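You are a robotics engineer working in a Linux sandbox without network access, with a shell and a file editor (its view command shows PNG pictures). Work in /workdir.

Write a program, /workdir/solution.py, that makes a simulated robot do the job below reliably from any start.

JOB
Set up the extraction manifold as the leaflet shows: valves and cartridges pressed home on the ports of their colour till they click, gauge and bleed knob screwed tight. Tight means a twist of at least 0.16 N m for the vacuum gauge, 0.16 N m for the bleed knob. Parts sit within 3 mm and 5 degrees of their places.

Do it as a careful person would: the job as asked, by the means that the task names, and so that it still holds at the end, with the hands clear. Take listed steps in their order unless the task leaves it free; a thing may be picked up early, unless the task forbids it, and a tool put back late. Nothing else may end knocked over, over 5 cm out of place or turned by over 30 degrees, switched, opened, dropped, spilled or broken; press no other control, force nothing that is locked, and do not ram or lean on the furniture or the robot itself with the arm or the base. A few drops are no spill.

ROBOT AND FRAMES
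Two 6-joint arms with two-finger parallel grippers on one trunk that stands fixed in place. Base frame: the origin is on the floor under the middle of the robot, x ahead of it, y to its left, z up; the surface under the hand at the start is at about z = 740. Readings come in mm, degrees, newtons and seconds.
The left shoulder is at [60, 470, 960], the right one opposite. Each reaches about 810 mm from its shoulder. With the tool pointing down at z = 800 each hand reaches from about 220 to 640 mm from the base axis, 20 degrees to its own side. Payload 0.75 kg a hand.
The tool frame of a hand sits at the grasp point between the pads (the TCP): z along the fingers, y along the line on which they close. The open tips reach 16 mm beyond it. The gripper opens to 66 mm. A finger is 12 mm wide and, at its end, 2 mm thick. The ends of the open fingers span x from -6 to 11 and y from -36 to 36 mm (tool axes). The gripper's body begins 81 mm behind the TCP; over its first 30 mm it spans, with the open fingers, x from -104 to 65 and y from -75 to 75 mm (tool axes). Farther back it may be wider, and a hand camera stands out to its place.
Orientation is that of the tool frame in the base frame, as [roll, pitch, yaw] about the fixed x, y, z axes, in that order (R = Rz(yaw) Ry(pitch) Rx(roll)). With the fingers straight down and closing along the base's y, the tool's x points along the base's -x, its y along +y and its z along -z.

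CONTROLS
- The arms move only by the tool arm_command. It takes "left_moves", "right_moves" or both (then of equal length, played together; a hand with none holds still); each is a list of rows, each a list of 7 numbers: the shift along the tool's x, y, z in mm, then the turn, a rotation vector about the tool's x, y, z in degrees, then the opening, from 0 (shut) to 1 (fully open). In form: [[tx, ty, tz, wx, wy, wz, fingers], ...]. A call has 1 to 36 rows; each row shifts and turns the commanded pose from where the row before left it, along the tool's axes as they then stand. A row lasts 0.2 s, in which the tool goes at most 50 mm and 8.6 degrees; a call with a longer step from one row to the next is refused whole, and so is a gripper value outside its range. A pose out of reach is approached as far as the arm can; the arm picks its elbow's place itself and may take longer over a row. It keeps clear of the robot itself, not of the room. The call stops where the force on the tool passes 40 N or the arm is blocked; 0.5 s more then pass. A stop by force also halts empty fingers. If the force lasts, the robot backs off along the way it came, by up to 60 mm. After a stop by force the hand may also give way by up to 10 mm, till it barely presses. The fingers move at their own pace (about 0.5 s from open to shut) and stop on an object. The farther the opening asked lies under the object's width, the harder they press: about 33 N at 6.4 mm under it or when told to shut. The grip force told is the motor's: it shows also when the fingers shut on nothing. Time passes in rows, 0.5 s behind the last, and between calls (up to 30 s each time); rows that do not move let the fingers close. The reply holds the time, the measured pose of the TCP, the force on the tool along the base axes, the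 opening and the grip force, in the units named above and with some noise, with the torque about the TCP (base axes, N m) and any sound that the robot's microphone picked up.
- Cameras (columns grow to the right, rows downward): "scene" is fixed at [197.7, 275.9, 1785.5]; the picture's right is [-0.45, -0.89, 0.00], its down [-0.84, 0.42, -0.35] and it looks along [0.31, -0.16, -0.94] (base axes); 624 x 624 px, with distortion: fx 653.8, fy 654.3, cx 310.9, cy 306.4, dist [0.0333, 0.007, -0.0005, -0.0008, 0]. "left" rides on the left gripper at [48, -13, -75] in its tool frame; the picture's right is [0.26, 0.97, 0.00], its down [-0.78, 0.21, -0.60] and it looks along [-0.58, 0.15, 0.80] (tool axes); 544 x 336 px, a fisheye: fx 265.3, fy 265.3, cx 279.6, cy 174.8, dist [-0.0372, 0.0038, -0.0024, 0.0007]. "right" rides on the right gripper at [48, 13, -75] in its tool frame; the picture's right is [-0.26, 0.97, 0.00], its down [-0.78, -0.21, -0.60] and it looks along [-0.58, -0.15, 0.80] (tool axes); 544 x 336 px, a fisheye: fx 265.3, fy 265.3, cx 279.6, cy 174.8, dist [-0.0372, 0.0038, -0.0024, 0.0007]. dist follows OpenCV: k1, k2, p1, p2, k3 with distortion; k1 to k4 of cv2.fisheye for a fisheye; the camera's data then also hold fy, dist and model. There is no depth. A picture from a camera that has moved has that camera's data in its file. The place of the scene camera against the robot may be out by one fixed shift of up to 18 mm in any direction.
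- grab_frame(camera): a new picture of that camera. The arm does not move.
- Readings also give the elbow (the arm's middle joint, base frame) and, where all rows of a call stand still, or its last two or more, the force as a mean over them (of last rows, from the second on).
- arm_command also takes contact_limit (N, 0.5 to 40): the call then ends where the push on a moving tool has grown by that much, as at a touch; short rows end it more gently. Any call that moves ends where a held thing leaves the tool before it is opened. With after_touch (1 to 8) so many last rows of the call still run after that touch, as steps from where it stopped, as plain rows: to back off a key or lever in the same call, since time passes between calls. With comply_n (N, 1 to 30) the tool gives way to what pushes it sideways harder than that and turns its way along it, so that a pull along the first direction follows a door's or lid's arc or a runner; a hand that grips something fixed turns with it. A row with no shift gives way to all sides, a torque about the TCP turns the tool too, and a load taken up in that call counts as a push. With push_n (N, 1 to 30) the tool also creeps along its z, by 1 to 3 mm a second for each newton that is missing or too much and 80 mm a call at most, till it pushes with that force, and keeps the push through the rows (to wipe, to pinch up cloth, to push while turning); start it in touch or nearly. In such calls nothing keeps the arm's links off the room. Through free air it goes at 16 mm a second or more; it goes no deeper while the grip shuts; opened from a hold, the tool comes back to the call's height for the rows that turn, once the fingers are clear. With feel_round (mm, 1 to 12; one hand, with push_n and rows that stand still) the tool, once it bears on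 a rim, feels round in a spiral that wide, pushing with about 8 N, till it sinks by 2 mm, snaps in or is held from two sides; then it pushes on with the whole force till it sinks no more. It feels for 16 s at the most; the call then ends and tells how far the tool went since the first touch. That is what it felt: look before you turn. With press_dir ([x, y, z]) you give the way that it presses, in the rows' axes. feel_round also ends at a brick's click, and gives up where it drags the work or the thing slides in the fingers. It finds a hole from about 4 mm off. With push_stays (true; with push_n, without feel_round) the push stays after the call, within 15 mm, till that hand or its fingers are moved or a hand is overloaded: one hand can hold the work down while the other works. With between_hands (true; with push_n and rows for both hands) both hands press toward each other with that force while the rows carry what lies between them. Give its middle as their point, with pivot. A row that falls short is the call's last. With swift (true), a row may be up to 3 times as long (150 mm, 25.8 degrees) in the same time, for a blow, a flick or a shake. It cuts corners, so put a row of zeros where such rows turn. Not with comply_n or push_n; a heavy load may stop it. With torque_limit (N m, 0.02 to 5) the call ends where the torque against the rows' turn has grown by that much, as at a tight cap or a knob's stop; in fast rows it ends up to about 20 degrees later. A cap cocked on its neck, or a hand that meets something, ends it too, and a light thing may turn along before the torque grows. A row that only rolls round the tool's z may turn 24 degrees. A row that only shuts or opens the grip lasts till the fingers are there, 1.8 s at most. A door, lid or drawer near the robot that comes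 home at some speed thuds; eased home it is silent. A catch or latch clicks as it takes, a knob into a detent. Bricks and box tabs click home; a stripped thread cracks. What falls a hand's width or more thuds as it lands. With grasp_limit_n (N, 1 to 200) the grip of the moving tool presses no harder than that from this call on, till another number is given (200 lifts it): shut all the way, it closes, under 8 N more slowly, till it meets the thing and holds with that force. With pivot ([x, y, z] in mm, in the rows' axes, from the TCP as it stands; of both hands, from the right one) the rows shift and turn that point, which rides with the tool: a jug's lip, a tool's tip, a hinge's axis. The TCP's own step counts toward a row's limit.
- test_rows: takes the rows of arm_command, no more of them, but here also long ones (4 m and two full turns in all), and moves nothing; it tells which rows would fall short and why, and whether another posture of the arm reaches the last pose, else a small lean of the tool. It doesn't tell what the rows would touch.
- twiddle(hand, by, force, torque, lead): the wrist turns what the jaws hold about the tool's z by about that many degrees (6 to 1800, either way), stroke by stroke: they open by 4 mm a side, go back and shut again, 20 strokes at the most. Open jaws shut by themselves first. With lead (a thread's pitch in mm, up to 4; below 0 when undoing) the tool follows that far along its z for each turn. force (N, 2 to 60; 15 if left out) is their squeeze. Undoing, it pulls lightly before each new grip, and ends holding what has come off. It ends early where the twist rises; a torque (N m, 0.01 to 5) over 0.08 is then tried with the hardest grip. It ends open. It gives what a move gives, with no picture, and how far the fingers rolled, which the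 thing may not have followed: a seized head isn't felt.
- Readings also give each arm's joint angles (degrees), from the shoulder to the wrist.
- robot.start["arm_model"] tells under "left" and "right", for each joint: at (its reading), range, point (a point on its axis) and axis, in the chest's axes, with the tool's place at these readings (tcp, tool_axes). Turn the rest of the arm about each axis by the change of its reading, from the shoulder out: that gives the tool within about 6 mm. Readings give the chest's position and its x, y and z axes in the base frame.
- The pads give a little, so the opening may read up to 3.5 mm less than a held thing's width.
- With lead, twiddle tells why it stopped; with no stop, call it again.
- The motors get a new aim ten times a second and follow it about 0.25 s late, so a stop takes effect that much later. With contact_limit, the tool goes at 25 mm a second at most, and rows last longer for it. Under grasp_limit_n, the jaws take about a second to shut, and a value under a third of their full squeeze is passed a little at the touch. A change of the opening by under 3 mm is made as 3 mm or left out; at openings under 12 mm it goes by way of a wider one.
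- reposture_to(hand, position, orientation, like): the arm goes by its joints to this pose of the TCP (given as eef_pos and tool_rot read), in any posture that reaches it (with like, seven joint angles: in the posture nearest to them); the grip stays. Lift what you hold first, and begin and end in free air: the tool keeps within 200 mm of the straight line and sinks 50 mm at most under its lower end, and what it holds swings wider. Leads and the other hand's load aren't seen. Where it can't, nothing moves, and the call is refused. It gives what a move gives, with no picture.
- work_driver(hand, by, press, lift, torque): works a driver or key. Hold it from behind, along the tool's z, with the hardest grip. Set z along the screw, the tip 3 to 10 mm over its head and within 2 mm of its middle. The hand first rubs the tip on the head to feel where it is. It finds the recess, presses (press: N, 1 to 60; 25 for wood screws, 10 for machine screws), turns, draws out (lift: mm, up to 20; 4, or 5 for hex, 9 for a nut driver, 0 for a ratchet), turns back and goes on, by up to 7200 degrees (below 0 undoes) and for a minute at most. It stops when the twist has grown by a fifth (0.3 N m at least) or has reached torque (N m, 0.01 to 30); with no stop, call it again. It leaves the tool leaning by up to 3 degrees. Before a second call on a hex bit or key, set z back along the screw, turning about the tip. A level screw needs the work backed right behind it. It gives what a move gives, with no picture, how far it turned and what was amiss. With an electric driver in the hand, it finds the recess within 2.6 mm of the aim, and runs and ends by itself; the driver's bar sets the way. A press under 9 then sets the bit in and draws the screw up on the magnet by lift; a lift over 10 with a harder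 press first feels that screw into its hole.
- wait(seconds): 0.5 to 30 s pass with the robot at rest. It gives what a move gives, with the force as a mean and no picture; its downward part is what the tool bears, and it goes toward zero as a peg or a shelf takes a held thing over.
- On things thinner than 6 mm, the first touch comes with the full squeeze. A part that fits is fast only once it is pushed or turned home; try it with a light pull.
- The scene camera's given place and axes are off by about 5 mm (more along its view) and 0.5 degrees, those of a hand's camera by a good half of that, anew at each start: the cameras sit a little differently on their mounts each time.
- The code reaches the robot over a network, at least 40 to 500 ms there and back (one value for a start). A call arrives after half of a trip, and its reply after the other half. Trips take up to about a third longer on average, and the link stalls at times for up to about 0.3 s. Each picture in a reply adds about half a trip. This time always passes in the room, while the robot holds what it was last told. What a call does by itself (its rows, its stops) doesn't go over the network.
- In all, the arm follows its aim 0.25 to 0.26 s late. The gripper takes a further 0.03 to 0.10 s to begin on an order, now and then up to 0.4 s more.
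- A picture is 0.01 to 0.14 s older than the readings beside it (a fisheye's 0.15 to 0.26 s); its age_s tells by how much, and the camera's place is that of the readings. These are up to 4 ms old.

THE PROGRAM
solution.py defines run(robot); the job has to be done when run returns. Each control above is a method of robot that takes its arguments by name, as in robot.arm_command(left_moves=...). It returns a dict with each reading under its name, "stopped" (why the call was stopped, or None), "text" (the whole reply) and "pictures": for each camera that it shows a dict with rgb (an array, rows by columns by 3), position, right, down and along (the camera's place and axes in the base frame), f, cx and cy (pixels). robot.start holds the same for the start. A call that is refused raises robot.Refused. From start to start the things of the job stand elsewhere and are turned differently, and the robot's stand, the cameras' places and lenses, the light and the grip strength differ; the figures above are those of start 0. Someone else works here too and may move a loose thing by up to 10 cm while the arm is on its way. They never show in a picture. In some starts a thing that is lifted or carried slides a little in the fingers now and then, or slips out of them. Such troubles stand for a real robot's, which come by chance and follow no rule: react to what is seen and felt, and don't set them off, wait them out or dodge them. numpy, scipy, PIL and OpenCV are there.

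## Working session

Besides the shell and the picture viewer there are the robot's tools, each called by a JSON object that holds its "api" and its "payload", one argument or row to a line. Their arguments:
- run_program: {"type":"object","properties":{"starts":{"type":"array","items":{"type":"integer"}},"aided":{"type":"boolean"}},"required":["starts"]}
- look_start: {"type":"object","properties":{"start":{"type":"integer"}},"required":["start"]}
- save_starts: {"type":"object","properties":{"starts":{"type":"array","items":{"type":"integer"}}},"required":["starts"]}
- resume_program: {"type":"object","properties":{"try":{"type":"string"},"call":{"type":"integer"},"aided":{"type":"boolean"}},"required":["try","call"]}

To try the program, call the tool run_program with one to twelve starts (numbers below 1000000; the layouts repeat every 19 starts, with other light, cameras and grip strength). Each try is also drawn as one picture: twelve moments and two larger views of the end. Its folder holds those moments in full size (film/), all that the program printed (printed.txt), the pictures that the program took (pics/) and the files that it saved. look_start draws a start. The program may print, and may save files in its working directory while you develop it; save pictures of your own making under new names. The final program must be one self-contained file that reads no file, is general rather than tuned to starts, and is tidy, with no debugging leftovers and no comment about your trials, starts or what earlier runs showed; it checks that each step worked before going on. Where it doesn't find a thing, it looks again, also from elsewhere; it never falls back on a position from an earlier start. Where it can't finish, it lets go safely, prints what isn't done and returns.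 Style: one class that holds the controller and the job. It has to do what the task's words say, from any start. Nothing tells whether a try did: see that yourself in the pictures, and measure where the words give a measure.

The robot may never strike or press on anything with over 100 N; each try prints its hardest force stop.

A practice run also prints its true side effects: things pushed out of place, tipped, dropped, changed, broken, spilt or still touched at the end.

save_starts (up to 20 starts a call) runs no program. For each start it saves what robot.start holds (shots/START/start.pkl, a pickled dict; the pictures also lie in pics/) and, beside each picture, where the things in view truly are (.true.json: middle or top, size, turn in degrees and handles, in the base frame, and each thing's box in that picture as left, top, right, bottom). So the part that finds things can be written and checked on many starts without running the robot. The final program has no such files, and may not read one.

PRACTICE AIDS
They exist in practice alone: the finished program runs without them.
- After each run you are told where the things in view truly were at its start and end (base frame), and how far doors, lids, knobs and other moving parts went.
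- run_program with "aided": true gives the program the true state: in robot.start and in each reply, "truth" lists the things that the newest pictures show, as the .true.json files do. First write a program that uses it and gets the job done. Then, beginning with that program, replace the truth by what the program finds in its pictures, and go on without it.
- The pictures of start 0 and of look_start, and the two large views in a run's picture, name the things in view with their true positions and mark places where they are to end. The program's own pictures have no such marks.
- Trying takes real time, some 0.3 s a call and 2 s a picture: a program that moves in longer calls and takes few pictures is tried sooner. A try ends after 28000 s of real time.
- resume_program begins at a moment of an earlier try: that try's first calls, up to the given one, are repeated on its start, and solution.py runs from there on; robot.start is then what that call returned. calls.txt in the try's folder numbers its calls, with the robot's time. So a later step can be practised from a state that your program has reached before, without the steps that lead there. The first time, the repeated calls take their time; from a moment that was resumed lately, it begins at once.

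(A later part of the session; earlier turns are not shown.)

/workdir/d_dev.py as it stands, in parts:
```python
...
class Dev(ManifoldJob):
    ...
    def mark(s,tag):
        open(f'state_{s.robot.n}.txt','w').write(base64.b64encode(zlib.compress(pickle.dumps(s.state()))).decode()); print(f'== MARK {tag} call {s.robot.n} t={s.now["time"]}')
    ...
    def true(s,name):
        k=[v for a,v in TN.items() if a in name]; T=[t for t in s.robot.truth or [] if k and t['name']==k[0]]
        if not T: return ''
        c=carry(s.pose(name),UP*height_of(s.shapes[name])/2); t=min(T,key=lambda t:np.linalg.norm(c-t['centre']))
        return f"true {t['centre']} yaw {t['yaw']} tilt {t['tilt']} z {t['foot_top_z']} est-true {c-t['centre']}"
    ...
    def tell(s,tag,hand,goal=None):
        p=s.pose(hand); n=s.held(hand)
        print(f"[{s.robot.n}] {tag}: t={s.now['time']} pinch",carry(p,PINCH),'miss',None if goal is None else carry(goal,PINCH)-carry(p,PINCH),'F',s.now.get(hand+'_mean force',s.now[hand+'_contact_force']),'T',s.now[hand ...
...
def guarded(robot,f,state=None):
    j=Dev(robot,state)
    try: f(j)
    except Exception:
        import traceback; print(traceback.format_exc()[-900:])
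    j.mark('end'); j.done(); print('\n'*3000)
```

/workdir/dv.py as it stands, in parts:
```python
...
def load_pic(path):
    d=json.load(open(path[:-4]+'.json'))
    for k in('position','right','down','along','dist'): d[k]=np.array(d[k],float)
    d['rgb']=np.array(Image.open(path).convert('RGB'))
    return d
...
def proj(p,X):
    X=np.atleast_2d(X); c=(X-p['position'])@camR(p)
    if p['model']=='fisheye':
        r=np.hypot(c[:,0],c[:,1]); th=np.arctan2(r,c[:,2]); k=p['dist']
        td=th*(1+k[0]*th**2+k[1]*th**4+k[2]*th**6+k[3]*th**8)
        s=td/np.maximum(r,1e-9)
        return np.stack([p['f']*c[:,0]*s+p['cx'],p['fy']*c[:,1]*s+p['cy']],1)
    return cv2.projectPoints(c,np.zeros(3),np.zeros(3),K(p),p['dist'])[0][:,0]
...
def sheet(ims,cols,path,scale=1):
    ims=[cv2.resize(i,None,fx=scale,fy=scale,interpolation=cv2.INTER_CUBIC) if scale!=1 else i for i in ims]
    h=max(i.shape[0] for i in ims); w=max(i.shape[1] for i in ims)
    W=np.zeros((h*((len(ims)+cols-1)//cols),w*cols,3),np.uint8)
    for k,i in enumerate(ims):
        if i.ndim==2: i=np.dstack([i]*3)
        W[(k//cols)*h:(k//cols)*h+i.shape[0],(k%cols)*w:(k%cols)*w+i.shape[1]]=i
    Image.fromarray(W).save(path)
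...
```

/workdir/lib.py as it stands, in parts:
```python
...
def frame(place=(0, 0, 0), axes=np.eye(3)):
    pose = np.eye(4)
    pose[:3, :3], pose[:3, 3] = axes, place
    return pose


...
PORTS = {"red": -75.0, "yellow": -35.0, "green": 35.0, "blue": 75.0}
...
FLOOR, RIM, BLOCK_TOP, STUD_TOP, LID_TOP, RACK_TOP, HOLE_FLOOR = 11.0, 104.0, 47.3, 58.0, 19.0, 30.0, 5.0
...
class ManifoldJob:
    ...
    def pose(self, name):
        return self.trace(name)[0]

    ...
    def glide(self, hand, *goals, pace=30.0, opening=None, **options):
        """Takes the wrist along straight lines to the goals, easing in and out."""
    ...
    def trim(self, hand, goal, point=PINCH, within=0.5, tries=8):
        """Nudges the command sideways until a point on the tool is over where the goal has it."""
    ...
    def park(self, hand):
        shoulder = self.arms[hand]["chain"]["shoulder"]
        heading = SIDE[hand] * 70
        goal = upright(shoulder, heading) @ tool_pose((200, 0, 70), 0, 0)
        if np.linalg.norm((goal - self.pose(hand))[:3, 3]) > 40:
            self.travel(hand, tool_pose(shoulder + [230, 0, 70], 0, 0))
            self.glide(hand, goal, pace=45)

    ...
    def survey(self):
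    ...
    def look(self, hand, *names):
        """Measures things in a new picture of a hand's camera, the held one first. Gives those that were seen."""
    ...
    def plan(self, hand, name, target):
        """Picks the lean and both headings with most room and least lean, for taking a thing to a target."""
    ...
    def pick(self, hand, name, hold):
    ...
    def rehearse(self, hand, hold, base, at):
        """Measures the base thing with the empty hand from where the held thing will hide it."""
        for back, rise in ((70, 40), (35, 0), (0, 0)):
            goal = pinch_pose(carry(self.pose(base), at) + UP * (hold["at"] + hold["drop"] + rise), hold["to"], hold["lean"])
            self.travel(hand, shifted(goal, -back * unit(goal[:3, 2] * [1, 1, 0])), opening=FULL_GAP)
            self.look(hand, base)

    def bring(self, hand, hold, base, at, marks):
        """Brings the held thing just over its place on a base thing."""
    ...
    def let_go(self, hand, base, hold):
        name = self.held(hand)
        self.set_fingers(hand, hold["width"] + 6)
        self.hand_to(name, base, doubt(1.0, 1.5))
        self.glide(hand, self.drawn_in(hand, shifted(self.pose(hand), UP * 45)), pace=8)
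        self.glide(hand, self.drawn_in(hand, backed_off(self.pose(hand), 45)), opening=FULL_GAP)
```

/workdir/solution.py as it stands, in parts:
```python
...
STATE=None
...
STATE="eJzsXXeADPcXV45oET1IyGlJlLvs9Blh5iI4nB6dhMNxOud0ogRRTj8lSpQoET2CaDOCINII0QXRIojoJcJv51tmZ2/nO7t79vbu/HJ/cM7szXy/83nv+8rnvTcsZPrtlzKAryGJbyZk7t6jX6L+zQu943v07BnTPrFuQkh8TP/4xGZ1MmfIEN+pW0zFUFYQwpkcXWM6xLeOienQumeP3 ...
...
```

```bash
cd /workdir && cat p_job.py d_dev.py build.py show.py; for f in x3 x4 x5; do echo "--- $f"; cat $f.py; done
```

```text
    # ------------------------------------------------------------ finding things

    def survey(self):
        for hand in HANDS:
            self.park(hand)
            for opening in (FULL_GAP, 30):
                self.set_fingers(hand, opening)
                self.sight_fingers(hand)
        view = self.snap("scene")
        for name, hand in OWNERS.items():
            if not self.find(view, name, hand):
                raise Trouble(f"the {name} was not found")

    def look(self, hand, *names):
        """Measures things in a new picture of a hand's camera, the held one first. Gives those that were seen."""
        view, held, seen = self.snap(hand), self.held(hand), []
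        if held:
            self.loosen(held, self.slip(held, 0.1, 0.15))
            if self.measure(view, held, leeway=self.slip(held, 2.0, 4.0)):
                seen.append(held)
        return seen + [name for name in names if self.measure(view, name)]

    # ------------------------------------------------------------ planning a hold

    def room(self, goal, gap, places):
        """The least distance from the hand to the table and to the things at these places."""
        points = carry(goal, hand_points(gap))
        return min([points[:, 2].min() - TABLE] + [distance_to(self.shapes[name], carry(inverse(pose), points))
                                                   for name, pose in places.items()
                                                   if np.linalg.norm((pose - goal)[:3, 3]) < 330])

    def rate_hold(self, hand, point, heading, lean, lift, gap, places):
        goal = pinch_pose(point, heading, lean)
        if max(self.stretch(hand, goal), self.stretch(hand, shifted(goal, UP * lift))) > REACH:
            return -100.0
        way = point - self.arms[hand]["chain"]["shoulder"]
        return min(self.room(goal, gap, places), 7) - 0.02 * abs(wrap(heading - np.degrees(np.arctan2(way[1], way[0]))))

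    def plan(self, hand, name, target):
        """Picks the lean and both headings with most room and least lean, for taking a thing to a target."""
        hold, source = HOLDS[name.split()[0] if "vial" in name else name.split()[-1]], self.pose(name)
        places = {other: self.pose(other) for other in self.things() if other != name}
        ends = [(carry(source, UP * hold["at"]), hold["lift"], hold["width"] + 12), (carry(target, UP * hold["at"]), hold["drop"], hold["width"] + 6)]
        options = []
        for lean in range(hold["lean"], 62, 4):
            def rate(end, heading):
                return self.rate_hold(hand, end[0], heading, lean, end[1], end[2], places)
            if name == "lid":
                pairs = [(yaw_of(source) + side, yaw_of(target) + side) for side in (90, -90)]
            elif name == "rack":
                pairs = [(heading + wrap(yaw_of(source) - yaw_of(target), 180), heading) for heading in range(-70, 71, 5)]
            else:
                pairs = [[max(range(-85, 86, 5), key=lambda heading: rate(end, heading)) for end in ends]]
            options += [(rate(ends[0], first) + rate(ends[1], second) - 0.08 * lean, lean, first, second) for first, second in pairs]
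        score, lean, first, second = max(options)
        if score < -20:
            raise Trouble(f"the {name} is out of reach")
        return {**hold, "lean": lean, "from": first - yaw_of(source), "to": second, "score": score}

    # ------------------------------------------------------------ picking up and putting down

    def pick(self, hand, name, hold):
        parent = self.nodes[name]["parent"]
        mark = parent if parent in ("stand", "tray") else name

        def goal():
            return pinch_pose(carry(self.pose(name), UP * hold["at"]), hold["from"] + yaw_of(self.pose(name)), hold["lean"])

        above = height_of(self.shapes[name]) - hold["at"] + 14
        self.travel(hand, backed_off(goal(), above + 70), opening=FULL_GAP)
        for height in (above + 25, above):
            if mark not in self.look(hand, mark):
                raise Trouble(f"the {mark} is not where it was")
            self.glide(hand, self.drawn_in(hand, backed_off(goal(), height), REACH + 8), pace=15, opening=hold["width"] + 12 if height == above else None)
        self.look(hand, mark)
        self.glide(hand, goal(), pace=8)
        self.look(hand, mark)
        self.settle(hand, goal(), within=1.0, tries=3)
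        self.trim(hand, goal(), within=0.8, tries=4)
        self.set_fingers(hand, 0)
        if abs(self.gap(hand) - hold["width"] + 1.5) > 3:
            raise Trouble(f"the {name} is not in the fingers")
        self.hand_to(name, hand, doubt([0.6, 0.6, 0.3], [0.5, 0.5, 1.5]))
        self.look(hand)
        self.glide(hand, shifted(self.pose(hand), UP * hold["lift"]), pace=8)
        self.look(hand)

    def goal_for(self, hand, target, heading):
        """The tool's pose at which the held thing is at the target; a round thing may be turned to suit the heading."""
        name = self.held(hand)
        goal = target @ inverse(self.nodes[name]["local"])
        off = heading - np.degrees(np.arctan2(-goal[0, 1], goal[1, 1]))
        off = {"lid": 0, "rack": 180 * np.rint(off / 180)}.get(name, off)
        return target @ upright((0, 0, 0), off) @ inverse(self.nodes[name]["local"])

    def rehearse(self, hand, hold, base, at):
        """Measures the base thing with the empty hand from where the held thing will hide it."""
        for back, rise in ((70, 40), (35, 0), (0, 0)):
            goal = pinch_pose(carry(self.pose(base), at) + UP * (hold["at"] + hold["drop"] + rise), hold["to"], hold["lean"])
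            self.travel(hand, shifted(goal, -back * unit(goal[:3, 2] * [1, 1, 0])), opening=FULL_GAP)
            self.look(hand, base)

    def bring(self, hand, hold, base, at, marks):
        """Brings the held thing just over its place on a base thing."""
        def goal(height):
            return shifted(self.goal_for(hand, self.pose(base) @ frame(at), hold["to"]), UP * height)

        self.travel(hand, backed_off(goal(hold["drop"]), 60))
        self.look(hand, *marks)
        self.glide(hand, goal(hold["drop"]), pace=12)
        self.look(hand, *marks)
        return goal

    def let_go(self, hand, base, hold):
        name = self.held(hand)
        self.set_fingers(hand, hold["width"] + 6)
        self.hand_to(name, base, doubt(1.0, 1.5))
        self.glide(hand, self.drawn_in(hand, shifted(self.pose(hand), UP * 45)), pace=8)
        self.glide(hand, self.drawn_in(hand, backed_off(self.pose(hand), 45)), opening=FULL_GAP)

import pickle, base64, time, zlib
np.set_printoptions(precision=1,suppress=True,linewidth=200)
def overlay(view,items,scale=2):
    im=cv2.resize((255*(view['rgb']/255.)**.8).astype(np.uint8),None,fx=scale,fy=scale,interpolation=cv2.INTER_CUBIC)
    for model,pose in items:
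        t,px,n=draw_outline(view,model,pose)
        if not len(t): continue
        miss,found=find_edges(view,px,n,t[:,15:],1.5)
        for p,m,f in zip(px,miss,found):
            cv2.circle(im,tuple(np.rint(((p+.5)*scale-.5)*16).astype(int)),16,(0,255,0) if f and abs(m)<1 else (255,0,255),-1,cv2.LINE_AA,4)
    return im
class Spy:
    def __init__(s,robot): s.r=robot; s.n=0; s.start=robot.start; s.Refused=robot.Refused; s.truth=robot.start.get('truth'); s.calls=[]
    def __getattr__(s,k):
        def f(**kw):
            r=getattr(s.r,k)(**kw); s.n+=1
            if r.get('truth'): s.truth=r['truth']
            s.calls.append((s.n,k,kw,{a:b for a,b in r.items() if a!='pictures'}))
            if k!='grab_frame':
                ex=[l for l in r['text'].split('\n') if l and not l.startswith(('left_','right_','time','chest','left joints','right joints','stops so far','stopped in'))]
                if ex or r['stopped']: print(f'   [{s.n}] t={r["time"]} stopped={r["stopped"]}',ex)
            return r
        return f
TN={'vial':'amber vial','rack':'vial rack','lid':'manifold lid','valve':'flow valve','cartridge':'extraction cartridge','gauge':'vacuum gauge','knob':'bleed knob','tank':'glass vacuum tank'}
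class Dev(ManifoldJob):
    def __init__(s,robot,state=None):
        robot=Spy(robot); s.shots=[]
        if state:
            s.__dict__.update(pickle.loads(zlib.decompress(base64.b64decode(state)))); s.robot=robot; robot.n=s.n0; s.shapes,s.packed=kit()
            if 'left_eef_pos' in robot.start: s.take_in(robot.start)
        else: ManifoldJob.__init__(s,robot)
    def state(s):
        d={k:v for k,v in s.__dict__.items() if k not in('robot','shots','shapes','packed','view')}; d['now']={k:v for k,v in s.now.items() if k!='pictures'}; d['n0']=s.robot.n; return d
    def mark(s,tag):
        open(f'state_{s.robot.n}.txt','w').write(base64.b64encode(zlib.compress(pickle.dumps(s.state()))).decode()); print(f'== MARK {tag} call {s.robot.n} t={s.now["time"]}')
    def snap(s,camera):
        v=ManifoldJob.snap(s,camera); s.shots.append(dict(n=s.robot.n,view={k:x for k,x in v.items() if k!='image'},state=zlib.compress(pickle.dumps(s.state())),truth=s.robot.truth,items=[])); return v
    def true(s,name):
        k=[v for a,v in TN.items() if a in name]; T=[t for t in s.robot.truth or [] if k and t['name']==k[0]]
        if not T: return ''
        c=carry(s.pose(name),UP*height_of(s.shapes[name])/2); t=min(T,key=lambda t:np.linalg.norm(c-t['centre']))
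        return f"true {t['centre']} yaw {t['yaw']} tilt {t['tilt']} z {t['foot_top_z']} est-true {c-t['centre']}"
    def measure(s,view,name,least=0.6,model=None,leeway=None):
        global locate
        got=[]; keep=locate
        def spy(*a):
            got.append(keep(*a)); return got[-1]
        model=model or s.outline(view,name); locate=spy; cam=view['camera']; a=inverse(s.pose(cam))@s.pose(name); c0=s.pose(cam)
        ok=ManifoldJob.measure(s,view,name,least,model,leeway); locate=keep; f=got[-1]
        b=inverse(s.pose(cam))@s.pose(name); d=gap_between(c0@a,c0@b)
        print(f"  [{s.robot.n}] {cam[:5]} {name}: {'ok' if ok else 'FAIL'}",*[f and f"{f['share']:.2f}/{f['count']}/s{f['surprise']:.0f}" for f in got],d[:3],np.degrees(d[3:]), s.true(name) if name in s.shapes and (s.nodes[name]['parent'] in HANDS or not ok) else '')
        s.shots[-1]['items'].append((name,model,b if ok or not f else inverse(c0)@f['pose'],ok,view['free']))
        return ok
    def plan(s,*a):
        h=ManifoldJob.plan(s,*a); print('plan',a[1],{k:round(float(v),1) for k,v in h.items()}); return h
    def tell(s,tag,hand,goal=None):
        p=s.pose(hand); n=s.held(hand)
        print(f"[{s.robot.n}] {tag}: t={s.now['time']} pinch",carry(p,PINCH),'miss',None if goal is None else carry(goal,PINCH)-carry(p,PINCH),'F',s.now.get(hand+'_mean force',s.now[hand+'_contact_force']),'T',s.now[hand+'_wrist_torque'],'gap',s.gap(hand),s.now[hand+'_grasp_force'])
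    def done(s):
        for x in s.shots: x['items']=[(a,b,c,d,np.packbits(e)) for a,b,c,d,e in x['items']]
        pickle.dump(dict(shots=s.shots,calls=s.robot.calls),open('log.pkl','wb'))
def guarded(robot,f,state=None):
    j=Dev(robot,state)
    try: f(j)
    except Exception:
        import traceback; print(traceback.format_exc()[-900:])
    j.mark('end'); j.done(); print('\n'*3000)
import sys,re
parts=['p_geom','p_cam','p_fit','p_hand','p_things','p_core','p_move','p_job']
src=''.join(open(p+'.py').read() for p in parts)
open('lib.py','w').write(src)
def piece(p):
    if p=='final': return open('p_run.py').read()
    if p.endswith('.txt'): return f'\nSTATE="{open(p).read()}"\n'
    return open(p).read()
if len(sys.argv)>1: open('solution.py','w').write(src+('' if 'final' in sys.argv else '\nSTATE=None\n'+open('d_dev.py').read())+''.join(piece(p) for p in sys.argv[1:]))
# python3 show.py run n1 n2 ... | a-b   -> v/a.png ; option s=scale c=cols raw=1 crop=u0,v0,u1,v1
import sys
from dv import *
from lib import *
exec(open('vz.py').read())
run=glob.glob(f'runs/{sys.argv[1]}*')[0]; L=pickle.load(open(run+'/log.pkl','rb'))['shots']; o=dict(a.split('=') for a in sys.argv[2:] if '=' in a); want=[]
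for a in sys.argv[2:]:
    if '=' not in a: b=[int(x) for x in a.split('-')]; want+=range(b[0],b[-1]+1)
sc=float(o.get('s',1)); ims=[]
for x in L:
    if x['n'] not in want: continue
    v=x['view']; v['image']=make_view(dict(rgb=v['rgb'],right=[1,0,0],down=[0,1,0],along=[0,0,1],position=[0,0,0],f=1,cx=0,cy=0))['image']; v['pose']=np.eye(4); k=max(2,int(np.ceil(sc)))
    im=cv2.resize((255*(v['rgb']/255.)**.75).astype(np.uint8),None,fx=k,fy=k,interpolation=cv2.INTER_CUBIC)
    for name,model,pose,ok,free in ([] if 'raw' in o else x['items']):
        v['free']=np.unpackbits(free)[:v['rgb'].size//3].reshape(v['rgb'].shape[:2])>0
        t,px,n=draw_outline(v,model,pose)
        if not len(t): continue
        miss,found=find_edges(v,px,n,t[:,15:],1.5)
        for p,m,f in zip(px,miss,found): cv2.circle(im,tuple(np.rint(((p+.5)*k-.5)*16).astype(int)),int(17*k/sc),((0,255,0) if ok else (0,200,255)) if f and abs(m)<1 else (255,0,255),-1,cv2.LINE_AA,4)
    if 'crop' in o: c=[int(a)*k for a in o['crop'].split(',')]; im=im[c[1]:c[3],c[0]:c[2]]
    im=np.ascontiguousarray(cv2.resize(im,None,fx=sc/k,fy=sc/k,interpolation=cv2.INTER_AREA)); cv2.putText(im,str(x['n']),(4,18),0,.6,(255,255,0),2); ims.append(im)
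sheet(ims,int(o.get('c',3)),'v/a.png')
--- x3
def job(j):
    h='left'
    if not STATE: j.survey(); j.mark('surveyed')
    at=(0,0,6)
    hold=j.plan(h,'rack',j.pose('tank')@frame(at)); j.rehearse(h,hold,'tank',at); j.pick(h,'rack',hold); j.tell('picked',h); j.mark('picked')
    goal=j.bring(h,hold,'tank',at,['tank']); j.mark('brought')
    j.trim(h,goal(104),within=.7); j.tell('trim',h,goal(104))
    for z in (88,60,30,12,4,-2):
        if j.glide(h,goal(z),pace=6): break
        j.tell(f'z{z}',h,goal(z))
        if z in(88,30,-2): j.look(h,'tank')
    j.let_go(h,'tank',hold); j.look(h,'tank','rack'); print(j.nodes['rack']['local'][:3,3],j.true('rack')); j.mark('rack in')
    for k,x in ((1,75),(2,35)):
        n=f'vial {k}'; at=(x,0,6)
        hold=j.plan(h,n,j.pose('rack')@frame(at)); j.pick(h,n,hold); j.tell('picked',h); j.mark('picked')
        hold['drop']=104
        goal=j.bring(h,hold,'rack',at,['tank','rack']); j.mark('brought')
        for z in (60,32,20,10,3,-3):
            if j.glide(h,goal(z),pace=6): break
            if z==32: j.look(h,'tank','rack'); j.trim(h,goal(z),j.nodes[n]['local'][:3,3],within=.6)
            j.tell(f'z{z}',h,goal(z))
            if z in(60,20,-3): j.look(h,'tank','rack')
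        j.let_go(h,'rack',hold); j.look(h,'tank','rack',n); print(j.nodes[n]['local'][:3,3],j.true(n)); j.mark('vial in')
def run(robot): guarded(robot,job,STATE)
--- x4
def job(j):
    j.park('left'); h='right'
    n='knob'; at=(*STUDS[n][:2],BLOCK_TOP)
    hold=j.plan(h,n,j.pose('tank')@frame(at)); j.rehearse(h,{**hold,'drop':30},'tank',at); j.pick(h,n,hold); j.tell('picked',h); j.mark('picked')
    goal=j.bring(h,hold,'tank',at,['tank']); j.mark('brought')
    tip=j.nodes[n]['local'][:3,3]
    j.glide(h,goal(15),pace=4); j.look(h,'tank'); j.trim(h,goal(15),tip,within=.5); j.tell('trim',h,goal(15)); j.mark('over')
    for z in (10,6,2,-2):
        if j.glide(h,goal(z),pace=3): break
        j.tell(f'z{z}',h,goal(z)); j.look(h,'tank')
def run(robot): guarded(robot,job,STATE)
--- x5
def job(j):
    h='right'; n='knob'; hold=HOLDS[n]
    def P(hd): return pinch_pose(carry(j.pose(n),UP*hold['at']),hd,24)
    def arc(a,b,step=7.4): return [P(x) for x in np.linspace(a,b,2+int(abs(b-a)/step))[1:]]
    def see(k):
        j.loosen(n,doubt([0,0,.5],0)); j.look(h,'tank',n); print(k,j.nodes[n]['local'][:3,3],j.true(n))
    stuck=0
    for k in range(24):
        j.follow(h,[hold['width']+7]+arc(35,115)+[None,0]+arc(115,35),grasp_limit_n=12); j.tell('turned',h,P(35)); lag=np.degrees(gap_between(j.pose(h),P(35))[3:]); print('   rot miss',lag)
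        if k%3==2 or lag[2]<-.6: see(k)
        stuck+=lag[2]<-.6
        if stuck==2: break
    j.mark('snug')
    for g in (16,20,25,200):
        j.follow(h,[hold['width']+7]+arc(35,75)+[None,0]+arc(75,35,3),grasp_limit_n=g); j.tell(f'grip {g}',h,P(35)); print('   rot miss',np.degrees(gap_between(j.pose(h),P(35))[3:])); see(g)
def run(robot): guarded(robot,job,STATE)
```

View /workdir/start0/pics/000_scene.png

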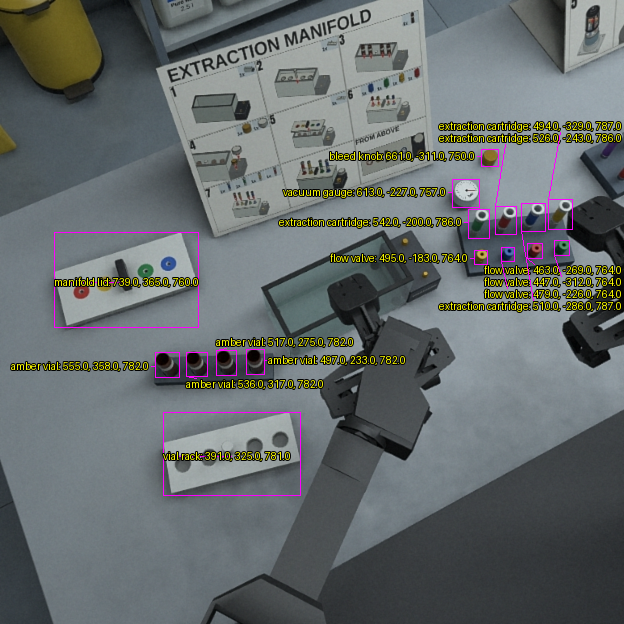

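```bash
cd /workdir && cat dv.py | head -60; ls shots/0 shots/0/pics; python3 - <<'E'
import json,glob
for s in range(19):
    f=glob.glob(f'shots/{s}/**/*scene*.true.json',recursive=True)[0]
    T=json.load(open(f))
    if s==0: print(json.dumps(T)[:1500])
E
```

```text
import numpy as np, cv2, pickle, json, glob
from scipy.spatial.transform import Rotation as Rot
from PIL import Image
np.set_printoptions(precision=2,suppress=True,linewidth=160)
def load_pic(path):
    d=json.load(open(path[:-4]+'.json'))
    for k in('position','right','down','along','dist'): d[k]=np.array(d[k],float)
    d['rgb']=np.array(Image.open(path).convert('RGB'))
    return d
def camR(p):
    R=np.stack([p['right'],p['down'],p['along']],1); u,_,v=np.linalg.svd(R); return u@v
def K(p): return np.array([[p['f'],0,p['cx']],[0,p['fy'],p['cy']],[0,0,1]])
def proj(p,X):
    X=np.atleast_2d(X); c=(X-p['position'])@camR(p)
    if p['model']=='fisheye':
        r=np.hypot(c[:,0],c[:,1]); th=np.arctan2(r,c[:,2]); k=p['dist']
        td=th*(1+k[0]*th**2+k[1]*th**4+k[2]*th**6+k[3]*th**8)
        s=td/np.maximum(r,1e-9)
        return np.stack([p['f']*c[:,0]*s+p['cx'],p['fy']*c[:,1]*s+p['cy']],1)
    return cv2.projectPoints(c,np.zeros(3),np.zeros(3),K(p),p['dist'])[0][:,0]
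def ray(p,uv):
    uv=np.atleast_2d(np.array(uv,float))
    if p['model']=='fisheye':
        x=(uv[:,0]-p['cx'])/p['f']; y=(uv[:,1]-p['cy'])/p['fy']; td=np.hypot(x,y); th=td.copy(); k=p['dist']
        for _ in range(20): th=td/(1+k[0]*th**2+k[1]*th**4+k[2]*th**6+k[3]*th**8)
        s=np.sin(th)/np.maximum(td,1e-9); d=np.stack([x*s,y*s,np.cos(th)],1)
    else:
        n=cv2.undistortPoints(uv[:,None],K(p),p['dist'])[:,0]; d=np.c_[n,np.ones(len(n))]; d/=np.linalg.norm(d,axis=1)[:,None]
    return d@camR(p).T
def onz(p,uv,z):
    d=ray(p,uv); return p['position']+d*((z-p['position'][2])/d[:,2])[:,None]
def ortho(p,z,x0,x1,y0,y1,s=1.0):
    xs=np.arange(x1,x0,-1/s); ys=np.arange(y1,y0,-1/s)
    X,Y=np.meshgrid(xs,ys,indexing='ij')
    uv=proj(p,np.c_[X.ravel(),Y.ravel(),np.full(X.size,z)]).reshape(*X.shape,2).astype(np.float32)
    return cv2.remap(p['rgb'],uv[...,0],uv[...,1],cv2.INTER_CUBIC)
def start(s): return pickle.load(open(f'shots/{s}/start.pkl','rb'))
def sheet(ims,cols,path,scale=1):
    ims=[cv2.resize(i,None,fx=scale,fy=scale,interpolation=cv2.INTER_CUBIC) if scale!=1 else i for i in ims]
    h=max(i.shape[0] for i in ims); w=max(i.shape[1] for i in ims)
    W=np.zeros((h*((len(ims)+cols-1)//cols),w*cols,3),np.uint8)
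    for k,i in enumerate(ims):
        if i.ndim==2: i=np.dstack([i]*3)
        W[(k//cols)*h:(k//cols)*h+i.shape[0],(k%cols)*w:(k%cols)*w+i.shape[1]]=i
    Image.fromarray(W).save(path)
def rpy(a): return Rot.from_euler('xyz',a,degrees=True).as_matrix()
J6=[0,1,3,4,5,6]
class Kin:
    def __init__(s,m):
        s.at=np.radians(m['at'])[J6]; s.pt=np.array(m['point'])[J6]+[0,0,960]; a=np.array(m['axis'])[J6]; s.ax=a/np.linalg.norm(a,axis=1)[:,None]
        s.tcp=np.array(m['tcp'])+[0,0,960]; u,_,v=np.linalg.svd(np.array(m['tool_axes']).T); s.R=u@v
    def fk(s,q,full=False):
        R=np.eye(3); t=np.zeros(3); A=[];P=[]
        for i in range(6):
            A.append(R@s.ax[i]); P.append(R@s.pt[i]+t)
            Ri=Rot.from_rotvec(s.ax[i]*(q[i]-s.at[i])).as_matrix()
            t=t+R@(s.pt[i]-Ri@s.pt[i]); R=R@Ri
        p=R@s.tcp+t; A=np.array(A);P=np.array(P)
        J=np.vstack([np.cross(A,p-P).T,A.T])
        return (p,R@s.R,J,A,P) if full else (p,R@s.R,J)
shots/0:
pics
start.pkl

shots/0/pics:
000_left.json
000_left.png
000_left.true.json
000_right.json
000_right.png
000_right.true.json
000_scene.json
000_scene.png
000_scene.true.json
{"time_s": 0.0, "things": [{"name": "vial rack", "centre": [391.0, 325.0, 781.0], "size": [196.0, 76.0, 82.0], "yaw": -103.0, "tilt": 0, "foot_top_z": [740.0, 822.0], "box": [163, 412, 300, 495]}, {"name": "amber vial", "centre": [555.0, 358.0, 782.0], "size": [22.0, 22.0, 72.0], "yaw": -115.0, "tilt": 0, "foot_top_z": [746.0, 818.0], "box": [155, 352, 179, 377]}, {"name": "amber vial", "centre": [536.0, 317.0, 782.0], "size": [22.0, 22.0, 72.0], "yaw": -115.0, "tilt": 0, "foot_top_z": [746.0, 818.0], "box": [186, 352, 207, 376]}, {"name": "amber vial", "centre": [517.0, 275.0, 782.0], "size": [22.0, 22.0, 72.0], "yaw": -115.0, "tilt": 0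, "foot_top_z": [746.0, 818.0], "box": [216, 350, 236, 375]}, {"name": "amber vial", "centre": [497.0, 233.0, 782.0], "size": [22.0, 22.0, 72.0], "yaw": -115.0, "tilt": 0, "foot_top_z": [746.0, 818.0], "box": [246, 349, 264, 374]}, {"name": "manifold lid", "centre": [739.0, 365.0, 760.0], "size": [222.0, 102.0, 40.0], "yaw": -97.0, "tilt": 0, "foot_top_z": [740.0, 780.0], "box": [54, 232, 198, 327]}, {"name": "flow valve", "centre": [463.0, -269.0, 764.0], "size": [17.0, 17.0, 31.0], "yaw": -110.0, "tilt": 0, "foot_top_z": [749.0, 780.0], "box": [527, 243, 542, 258]}, {"name": "flow valve", "centre": [495.0, -183.0, 764.0], "size": [17.0, 17.0, 31.0], "yaw": -110.0, "tilt": 0, "foot_top_z": [749.0, 780.0], "box": [474, 250, 487, 264]}, {"name": "flow valve", "centre": [447.0, -312.0, 764.0], "size": [17.0, 17.0, 31.0], "yaw": -110.0, "tilt": 0
```

```bash
cd /workdir && ls runs runs/014_start0 && grep -v '^$' runs/014_start0/printed.txt | tail -40 | cut -c1-220; ls v pics
```

```text
runs:
002_start0
003_start0
004_start1
005_start1
005_start12
005_start16
005_start2
005_start3
005_start5
005_start8
005_start9
006_start0
007_start0
008_start0
009_start0
010_start0
011_start0
012_start0
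013_start0
014_start0

runs/014_start0:
calls.txt
film
film.png
log.pkl
pics
printed.txt
solution.py
state_283.txt
state_291.txt
[276] turned: t=634.1 pinch [500.4 -69.9 800.3] miss [1.6 0.3 0.3] F [-4.5, -4.1, 0.2] T [0.07, -0.14, 0.17] gap 25.6 11.2
   rot miss [ 0.1 -0.2 -0.2]
[277] turned: t=642.1 pinch [501.5 -69.1 799.9] miss [ 0.5 -0.4  0.7] F [0.7, 1.0, 0.0] T [-0.16, -0.01, 0.03] gap 25.6 11.4
   rot miss [ 0.  -0.1  0.3]
[278] turned: t=649.7 pinch [501.3 -69.3 799.7] miss [ 0.8 -0.3  0.9] F [-0.4, -0.7, -1.4] T [0.0, -0.06, 0.14] gap 25.6 10.9
   rot miss [ 0.  -0.1 -0.2]
  [279] right tank: ok 0.73/70/s0 [ 0.  -0.1  0. ] [-0.  0. -0.] 
  [279] right knob: ok 0.90/26/s0 [-0.1  0.   0. ] [-0. -0. -0.] 
20 [143.6 -34.   48. ] true [500.0, -74.0, 800.0] yaw -76.0 tilt 0 z [790.0, 809.0] est-true [ 2.1  4.5 -1.9]
[280] turned: t=657.9 pinch [502.1 -68.8 800.8] miss [-0.1 -0.7 -0.2] F [-1.9, -1.0, -3.3] T [0.28, -0.26, 0.14] gap 25.6 10.8
   rot miss [-0.2  0.2 -0.3]
[281] turned: t=666.3 pinch [502.  -68.8 800.1] miss [ 0.1 -0.7  0.4] F [-2.1, -2.7, 0.1] T [0.07, -0.18, 0.11] gap 25.6 10.8
   rot miss [-0.1 -0.1  0.1]
[282] turned: t=674.0 pinch [501.7 -69.3 801.3] miss [ 0.4 -0.2 -0.7] F [4.6, 6.1, -0.2] T [-0.27, 0.01, -0.04] gap 25.6 11.0
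   rot miss [ 0.  -0.1 -0. ]
  [283] right tank: ok 0.73/70/s0 [-0.1 -0.   0. ] [-0.  0.  0.] 
  [283] right knob: ok 0.87/26/s0 [-0.1  0.1 -0. ] [-0. -0. -0.] 
23 [143.6 -34.   48. ] true [500.0, -74.0, 800.0] yaw -77.0 tilt 0 z [790.0, 809.0] est-true [ 2.1  4.5 -1.9]
== MARK snug call 283 t=674.0
[284] grip 16: t=682.1 pinch [501.7 -69.3 802.1] miss [ 0.4 -0.2 -1.5] F [0.7, 2.0, -1.7] T [-0.08, 0.07, 0.16] gap 25.4 16.2
   rot miss [ 0.2  0.2 -0.1]
  [285] right tank: ok 0.76/74/s0 [0.1 0.  0.1] [-0.  0.  0.] 
  [285] right knob: ok 0.96/27/s0 [-0.1  0.1  0.1] [-0. -0. -0.] 
16 [143.6 -34.   48. ] true [501.0, -74.0, 800.0] yaw -79.0 tilt 0 z [790.0, 809.0] est-true [ 1.1  4.5 -1.9]
[286] grip 20: t=689.3 pinch [500.9 -70.4 800.6] miss [ 1.1  0.9 -0. ] F [-2.5, -3.2, -1.5] T [0.04, -0.3, 0.26] gap 25.2 18.8
   rot miss [ 0.2  0.1 -0.4]
  [287] right tank: ok 0.81/78/s0 [ 0.1 -0.2 -0.1] [-0.  0. -0.] 
  [287] right knob: ok 0.96/26/s0 [-0.1 -0.  -0. ] [ 0. -0.  0.] 
20 [143.6 -34.   47.9] true [501.0, -74.0, 800.0] yaw -87.0 tilt 0 z [790.0, 809.0] est-true [ 1.   4.5 -2. ]
[288] grip 25: t=696.8 pinch [502.5 -68.7 800.9] miss [-0.4 -0.8 -0.3] F [1.3, 3.3, -5.0] T [-0.02, 0.0, 0.26] gap 25.2 22.1
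   rot miss [ 0.1  0.1 -0.7]
  [289] right tank: ok 0.71/68/s0 [ 0.  -0.1  0.1] [-0. -0. -0.] 
  [289] right knob: ok 1.00/28/s0 [ 0.  -0.   0.2] [0. 0. 0.] 
25 [143.6 -34.   48.1] true [501.0, -74.0, 800.0] yaw -87.0 tilt 0 z [790.0, 809.0] est-true [ 1.   4.5 -1.8]
[290] grip 200: t=704.6 pinch [501.4 -70.  800.1] miss [0.6 0.5 0.5] F [5.9, 5.8, 0.5] T [-0.15, 0.2, 0.39] gap 25.0 33.5
   rot miss [ 0.3  0.3 -0.7]
  [291] right tank: ok 0.66/63/s1 [ 0.1 -0.1 -0.2] [-0.  0.  0.] 
  [291] right knob: ok 0.96/26/s0 [ 0.  -0.   0.1] [0. 0. 0.] 
200 [143.6 -34.   48.2] true [501.0, -74.0, 800.0] yaw -87.0 tilt 0 z [790.0, 809.0] est-true [ 1.   4.5 -1.7]
== MARK end call 291 t=704.6
pics:

v:
a.png
b.png
c.png
d.png
leaf0.png
sheet0.png
sheet1.png
sheet2.png
sheet3.png
sheet4.png
tanks.png
```

```bash
cd /workdir && cat > t22.py <<'E'
from dv import *
ims=[]
for s in range(19):
    p=load_pic(f'shots/{s}/pics/000_scene.png'); T=json.load(open(f'shots/{s}/pics/000_scene.true.json'))['things']
    def rect(c,yaw,z,w,h,sc=1.1):
        xs=np.arange(-w,w,1/sc); ys=np.arange(h,-h,-1/sc); X,Y=np.meshgrid(xs,ys); a=np.radians(yaw)
        P=np.c_[c[0]+X.ravel()*np.cos(a)-Y.ravel()*np.sin(a),c[1]+X.ravel()*np.sin(a)+Y.ravel()*np.cos(a),np.full(X.size,z)]
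        uv=proj(p,P).reshape(*X.shape,2).astype(np.float32); return (255*(cv2.remap(p['rgb'],uv[...,0],uv[...,1],cv2.INTER_CUBIC)/255.)**.7).astype(np.uint8)
    V=[t for t in T if t['name']=='flow valve']; C=[t for t in T if t['name']=='extraction cartridge']; L=[t for t in T if t['name']=='manifold lid']
    parts=[]
    if V:
        c=np.mean([t['centre'] for t in V+C],0); parts.append(rect(c,V[0]['yaw'],775,130,75))
    if L: parts.append(rect(L[0]['centre'],L[0]['yaw'],759,130,40))
    im=np.vstack(parts); cv2.putText(im,str(s),(3,15),0,.5,(255,255,0),1); ims.append(im)
    print(s,[(t['name'][:9],[int(x) for x in t['centre'][:2]],int(t['yaw'])) for t in T if t['name'] in('vacuum gauge','bleed knob','manifold lid','glass vacuum tank','vial rack')], len(V),len(C), np.mean([t['centre'] for t in V+C],0)[:2].round() if V else '', V[0]['yaw'] if V else '')
sheet(ims,5,'v/a.png')
E
python3 t22.py
```

```text
0 [('vial rack', [391, 325], -103), ('manifold ', [739, 365], -97), ('vacuum ga', [613, -227], -79), ('bleed kno', [661, -311], -106)] 4 4 [ 494. -256.] -110.0
1 [('vial rack', [465, 325], -85), ('manifold ', [705, 329], -88), ('vacuum ga', [642, -139], -61), ('bleed kno', [658, -334], -119)] 4 4 [ 458. -226.] -103.0
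2 [('vial rack', [387, 349], -70), ('manifold ', [757, 340], -67), ('vacuum ga', [575, -218], -96), ('bleed kno', [655, -328], -54)] 4 4 [ 432. -213.] -75.0
3 [('vial rack', [410, 281], -86), ('manifold ', [766, 358], -106), ('vacuum ga', [604, -184], -118), ('bleed kno', [586, -291], -71)] 4 4 [ 446. -272.] -64.0
4 [('vial rack', [415, 297], -126), ('manifold ', [708, 345], -95), ('vacuum ga', [664, -216], -114), ('bleed kno', [626, -304], -65)] 4 4 [ 480. -254.] -115.0
5 [('vial rack', [376, 242], -112), ('manifold ', [756, 358], -109), ('vacuum ga', [531, -184], -109), ('bleed kno', [583, -301], -120)] 4 4 [ 411. -237.] -76.0
6 [('vial rack', [453, 358], -55), ('manifold ', [706, 375], -102), ('vacuum ga', [629, -179], -66), ('bleed kno', [642, -269], -66)] 4 4 [ 526. -248.] -94.0
7 [('vial rack', [470, 310], -63), ('manifold ', [706, 376], -79), ('vacuum ga', [546, -196], -120), ('bleed kno', [619, -340], -119)] 4 4 [ 421. -237.] -113.0
8 [('vial rack', [491, 376], -76), ('manifold ', [755, 334], -94), ('vacuum ga', [598, -237], -98), ('bleed kno', [582, -331], -69)] 4 4 [ 454. -269.] -66.0
9 [('vial rack', [459, 331], -81), ('manifold ', [738, 356], -81), ('vacuum ga', [645, -214], -123), ('bleed kno', [542, -252], -110)] 4 4 [ 409. -229.] -76.0
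10 [('vial rack', [414, 263], -89), ('manifold ', [721, 366], -96), ('vacuum ga', [592, -191], -115), ('bleed kno', [729, -299], -113)] 4 4 [ 441. -251.] -122.0
11 [('vial rack', [367, 318], -61), ('manifold ', [765, 328], -91), ('vacuum ga', [631, -67], -84), ('bleed kno', [676, -256], -124)] 4 4 [ 500. -286.] -87.0
12 [('vial rack', [391, 277], -92), ('manifold ', [704, 368], -79), ('vacuum ga', [584, -165], -100), ('bleed kno', [685, -216], -121)] 4 4 [ 386. -208.] -93.0
13 [('vial rack', [420, 325], -91), ('manifold ', [718, 353], -104), ('vacuum ga', [649, -231], -69), ('bleed kno', [617, -292], -107)] 4 4 [ 493. -230.] -69.0
14 [('vial rack', [458, 348], -96), ('manifold ', [755, 362], -115), ('vacuum ga', [673, -213], -101), ('bleed kno', [677, -277], -113)] 4 4 [ 458. -251.] -128.0
15 [('vial rack', [408, 285], -93), ('manifold ', [742, 355], -69), ('vacuum ga', [581, -171], -121), ('bleed kno', [506, -266], -74)] 4 4 [ 385. -158.] -109.0
16 [('vial rack', [405, 221], -105), ('manifold ', [724, 373], -90), ('vacuum ga', [592, -219], -123), ('bleed kno', [678, -296], -93)] 4 4 [ 417. -228.] -121.0
17 [('vial rack', [454, 356], -113), ('manifold ', [743, 361], -78), ('vacuum ga', [574, -220], -67), ('bleed kno', [719, -284], -118)] 4 4 [ 400. -220.] -103.0
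18 [('vial rack', [371, 279], -102), ('manifold ', [786, 338], -90), ('vacuum ga', [554, -267], -75), ('bleed kno', [627, -283], -93)] 4 4 [ 440. -241.] -78.0
```

View /workdir/v/a.png

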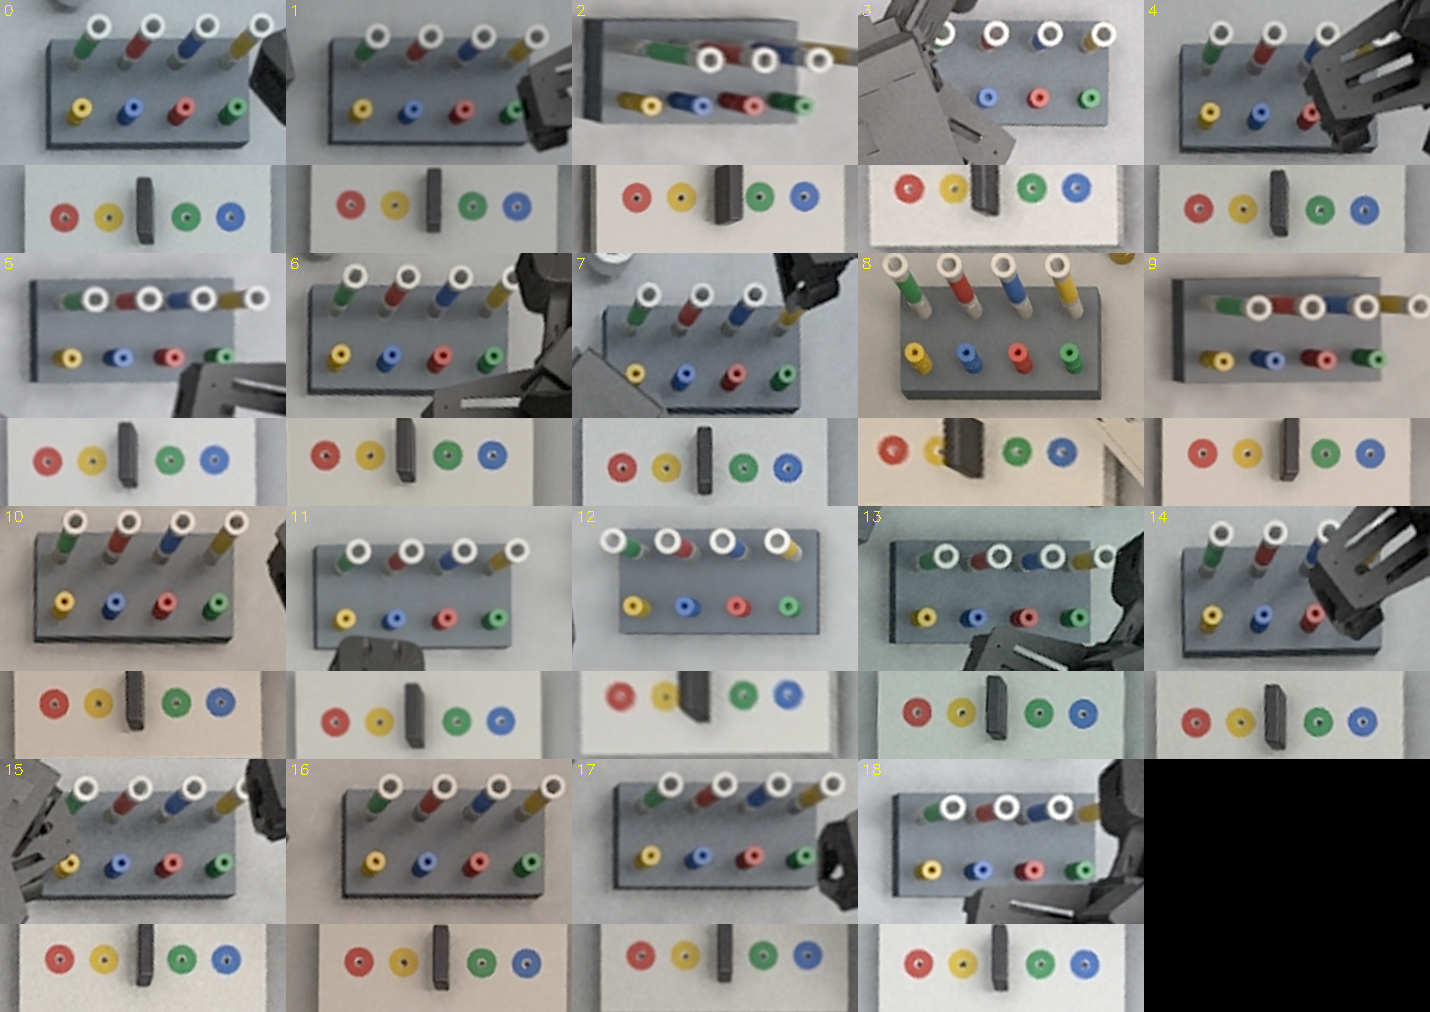

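```bash
cd /workdir && cat > x6.py <<'E'
def job(j):
    h='left'
    if not STATE: j.survey(); j.mark('surveyed')
    n='lid'; at=(0,0,RIM-8)
    hold=j.plan(h,n,j.pose('tank')@frame(at)); j.rehearse(h,hold,'tank',at); j.pick(h,n,hold); j.tell('picked',h); j.mark('picked')
    goal=j.bring(h,hold,'tank',at,['tank']); j.mark('brought')
    j.trim(h,goal(20),within=.7); j.tell('trim',h,goal(20))
    for z in (12,6,0,-5):
        if j.glide(h,goal(z),pace=4): break
        j.tell(f'z{z}',h,goal(z)); j.look(h,'tank')
    j.let_go(h,'tank',hold); j.look(h,'tank',n); print(j.nodes[n]['local'][:3,3],j.true(n)); j.mark('lid on')
    j.park(h); h='right'
    n='blue valve'; at=(PORTS['blue'],0,LID_TOP-9)
    hold=j.plan(h,n,j.pose('lid')@frame(at)); j.pick(h,n,hold); j.tell('picked',h); j.mark('picked')
    goal=j.bring(h,hold,'lid',at,['lid']); j.mark('brought')
def run(robot): guarded(robot,job,STATE)
E
python3 build.py x6.py
```

```text
(no output)
```

{"api": "run_program", "payload": {
  "starts": [0],
  "aided": true
}}

```text
start 0: the program ran to its end; ended at 96 s after 36 calls; force stops 1, the hardest at 40 N; side effects: sp lid is still touched; picture: runs/015_start0/film.png
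truly, at the start (base frame, mm): vial rack middle [391.0, 325.0, 781.0], turned -103.0 degrees; amber vial middle [555.0, 358.0, 782.0], turned -115.0 degrees; amber vial middle [536.0, 317.0, 782.0], turned -115.0 degrees; amber vial middle [517.0, 275.0, 782.0], turned -115.0 degrees; amber vial middle [497.0, 233.0, 782.0], turned -115.0 degrees; manifold lid middle [739.0, 365.0, 760.0], turned -97.0 degrees; flow valve middle [463.0, -269.0, 764.0], turned -110.0 degrees; flow valve middle [495.0, -183.0, 764.0], turned -110.0 degrees; flow valve middle [447.0, -312.0, 764.0], turned -110.0 degrees; flow valve middle [479.0, -226.0, 764.0], turned -110.0 degrees; extraction cartridge middle [526.0, -243.0, 786.0], turned -110.0 degrees; extraction cartridge middle [494.0, -329.0, 787.0], turned -110.0 degrees; extraction cartridge middle [542.0, -200.0, 786.0], turned -110.0 degrees; extraction cartridge middle [510.0, -286.0, 787.0], turned -110.0 degrees; vacuum gauge middle [613.0, -227.0, 757.0], turned -79.0 degrees; bleed knob middle [661.0, -311.0, 750.0], turned -106.0 degrees
truly, at the end (base frame, mm): vial rack middle [391.0, 325.0, 781.0], turned -103.0 degrees; amber vial middle [555.0, 358.0, 782.0], turned -115.0 degrees; amber vial middle [536.0, 317.0, 782.0], turned -115.0 degrees; amber vial middle [517.0, 275.0, 782.0], turned -115.0 degrees; amber vial middle [497.0, 233.0, 782.0], turned -115.0 degrees; manifold lid middle [717.0, 366.0, 763.0], turned -97.0 degrees; flow valve middle [463.0, -269.0, 764.0], turned -110.0 degrees; flow valve middle [495.0, -183.0, 764.0], turned -110.0 degrees; flow valve middle [447.0, -312.0, 764.0], turned -110.0 degrees; flow valve middle [479.0, -226.0, 764.0], turned -110.0 degrees; extraction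 cartridge middle [526.0, -243.0, 786.0], turned -110.0 degrees; extraction cartridge middle [494.0, -329.0, 787.0], turned -110.0 degrees; extraction cartridge middle [542.0, -200.0, 786.0], turned -110.0 degrees; extraction cartridge middle [510.0, -286.0, 787.0], turned -110.0 degrees; vacuum gauge middle [613.0, -227.0, 757.0], turned -79.0 degrees; bleed knob middle [661.0, -311.0, 750.0], turned -106.0 degrees
```

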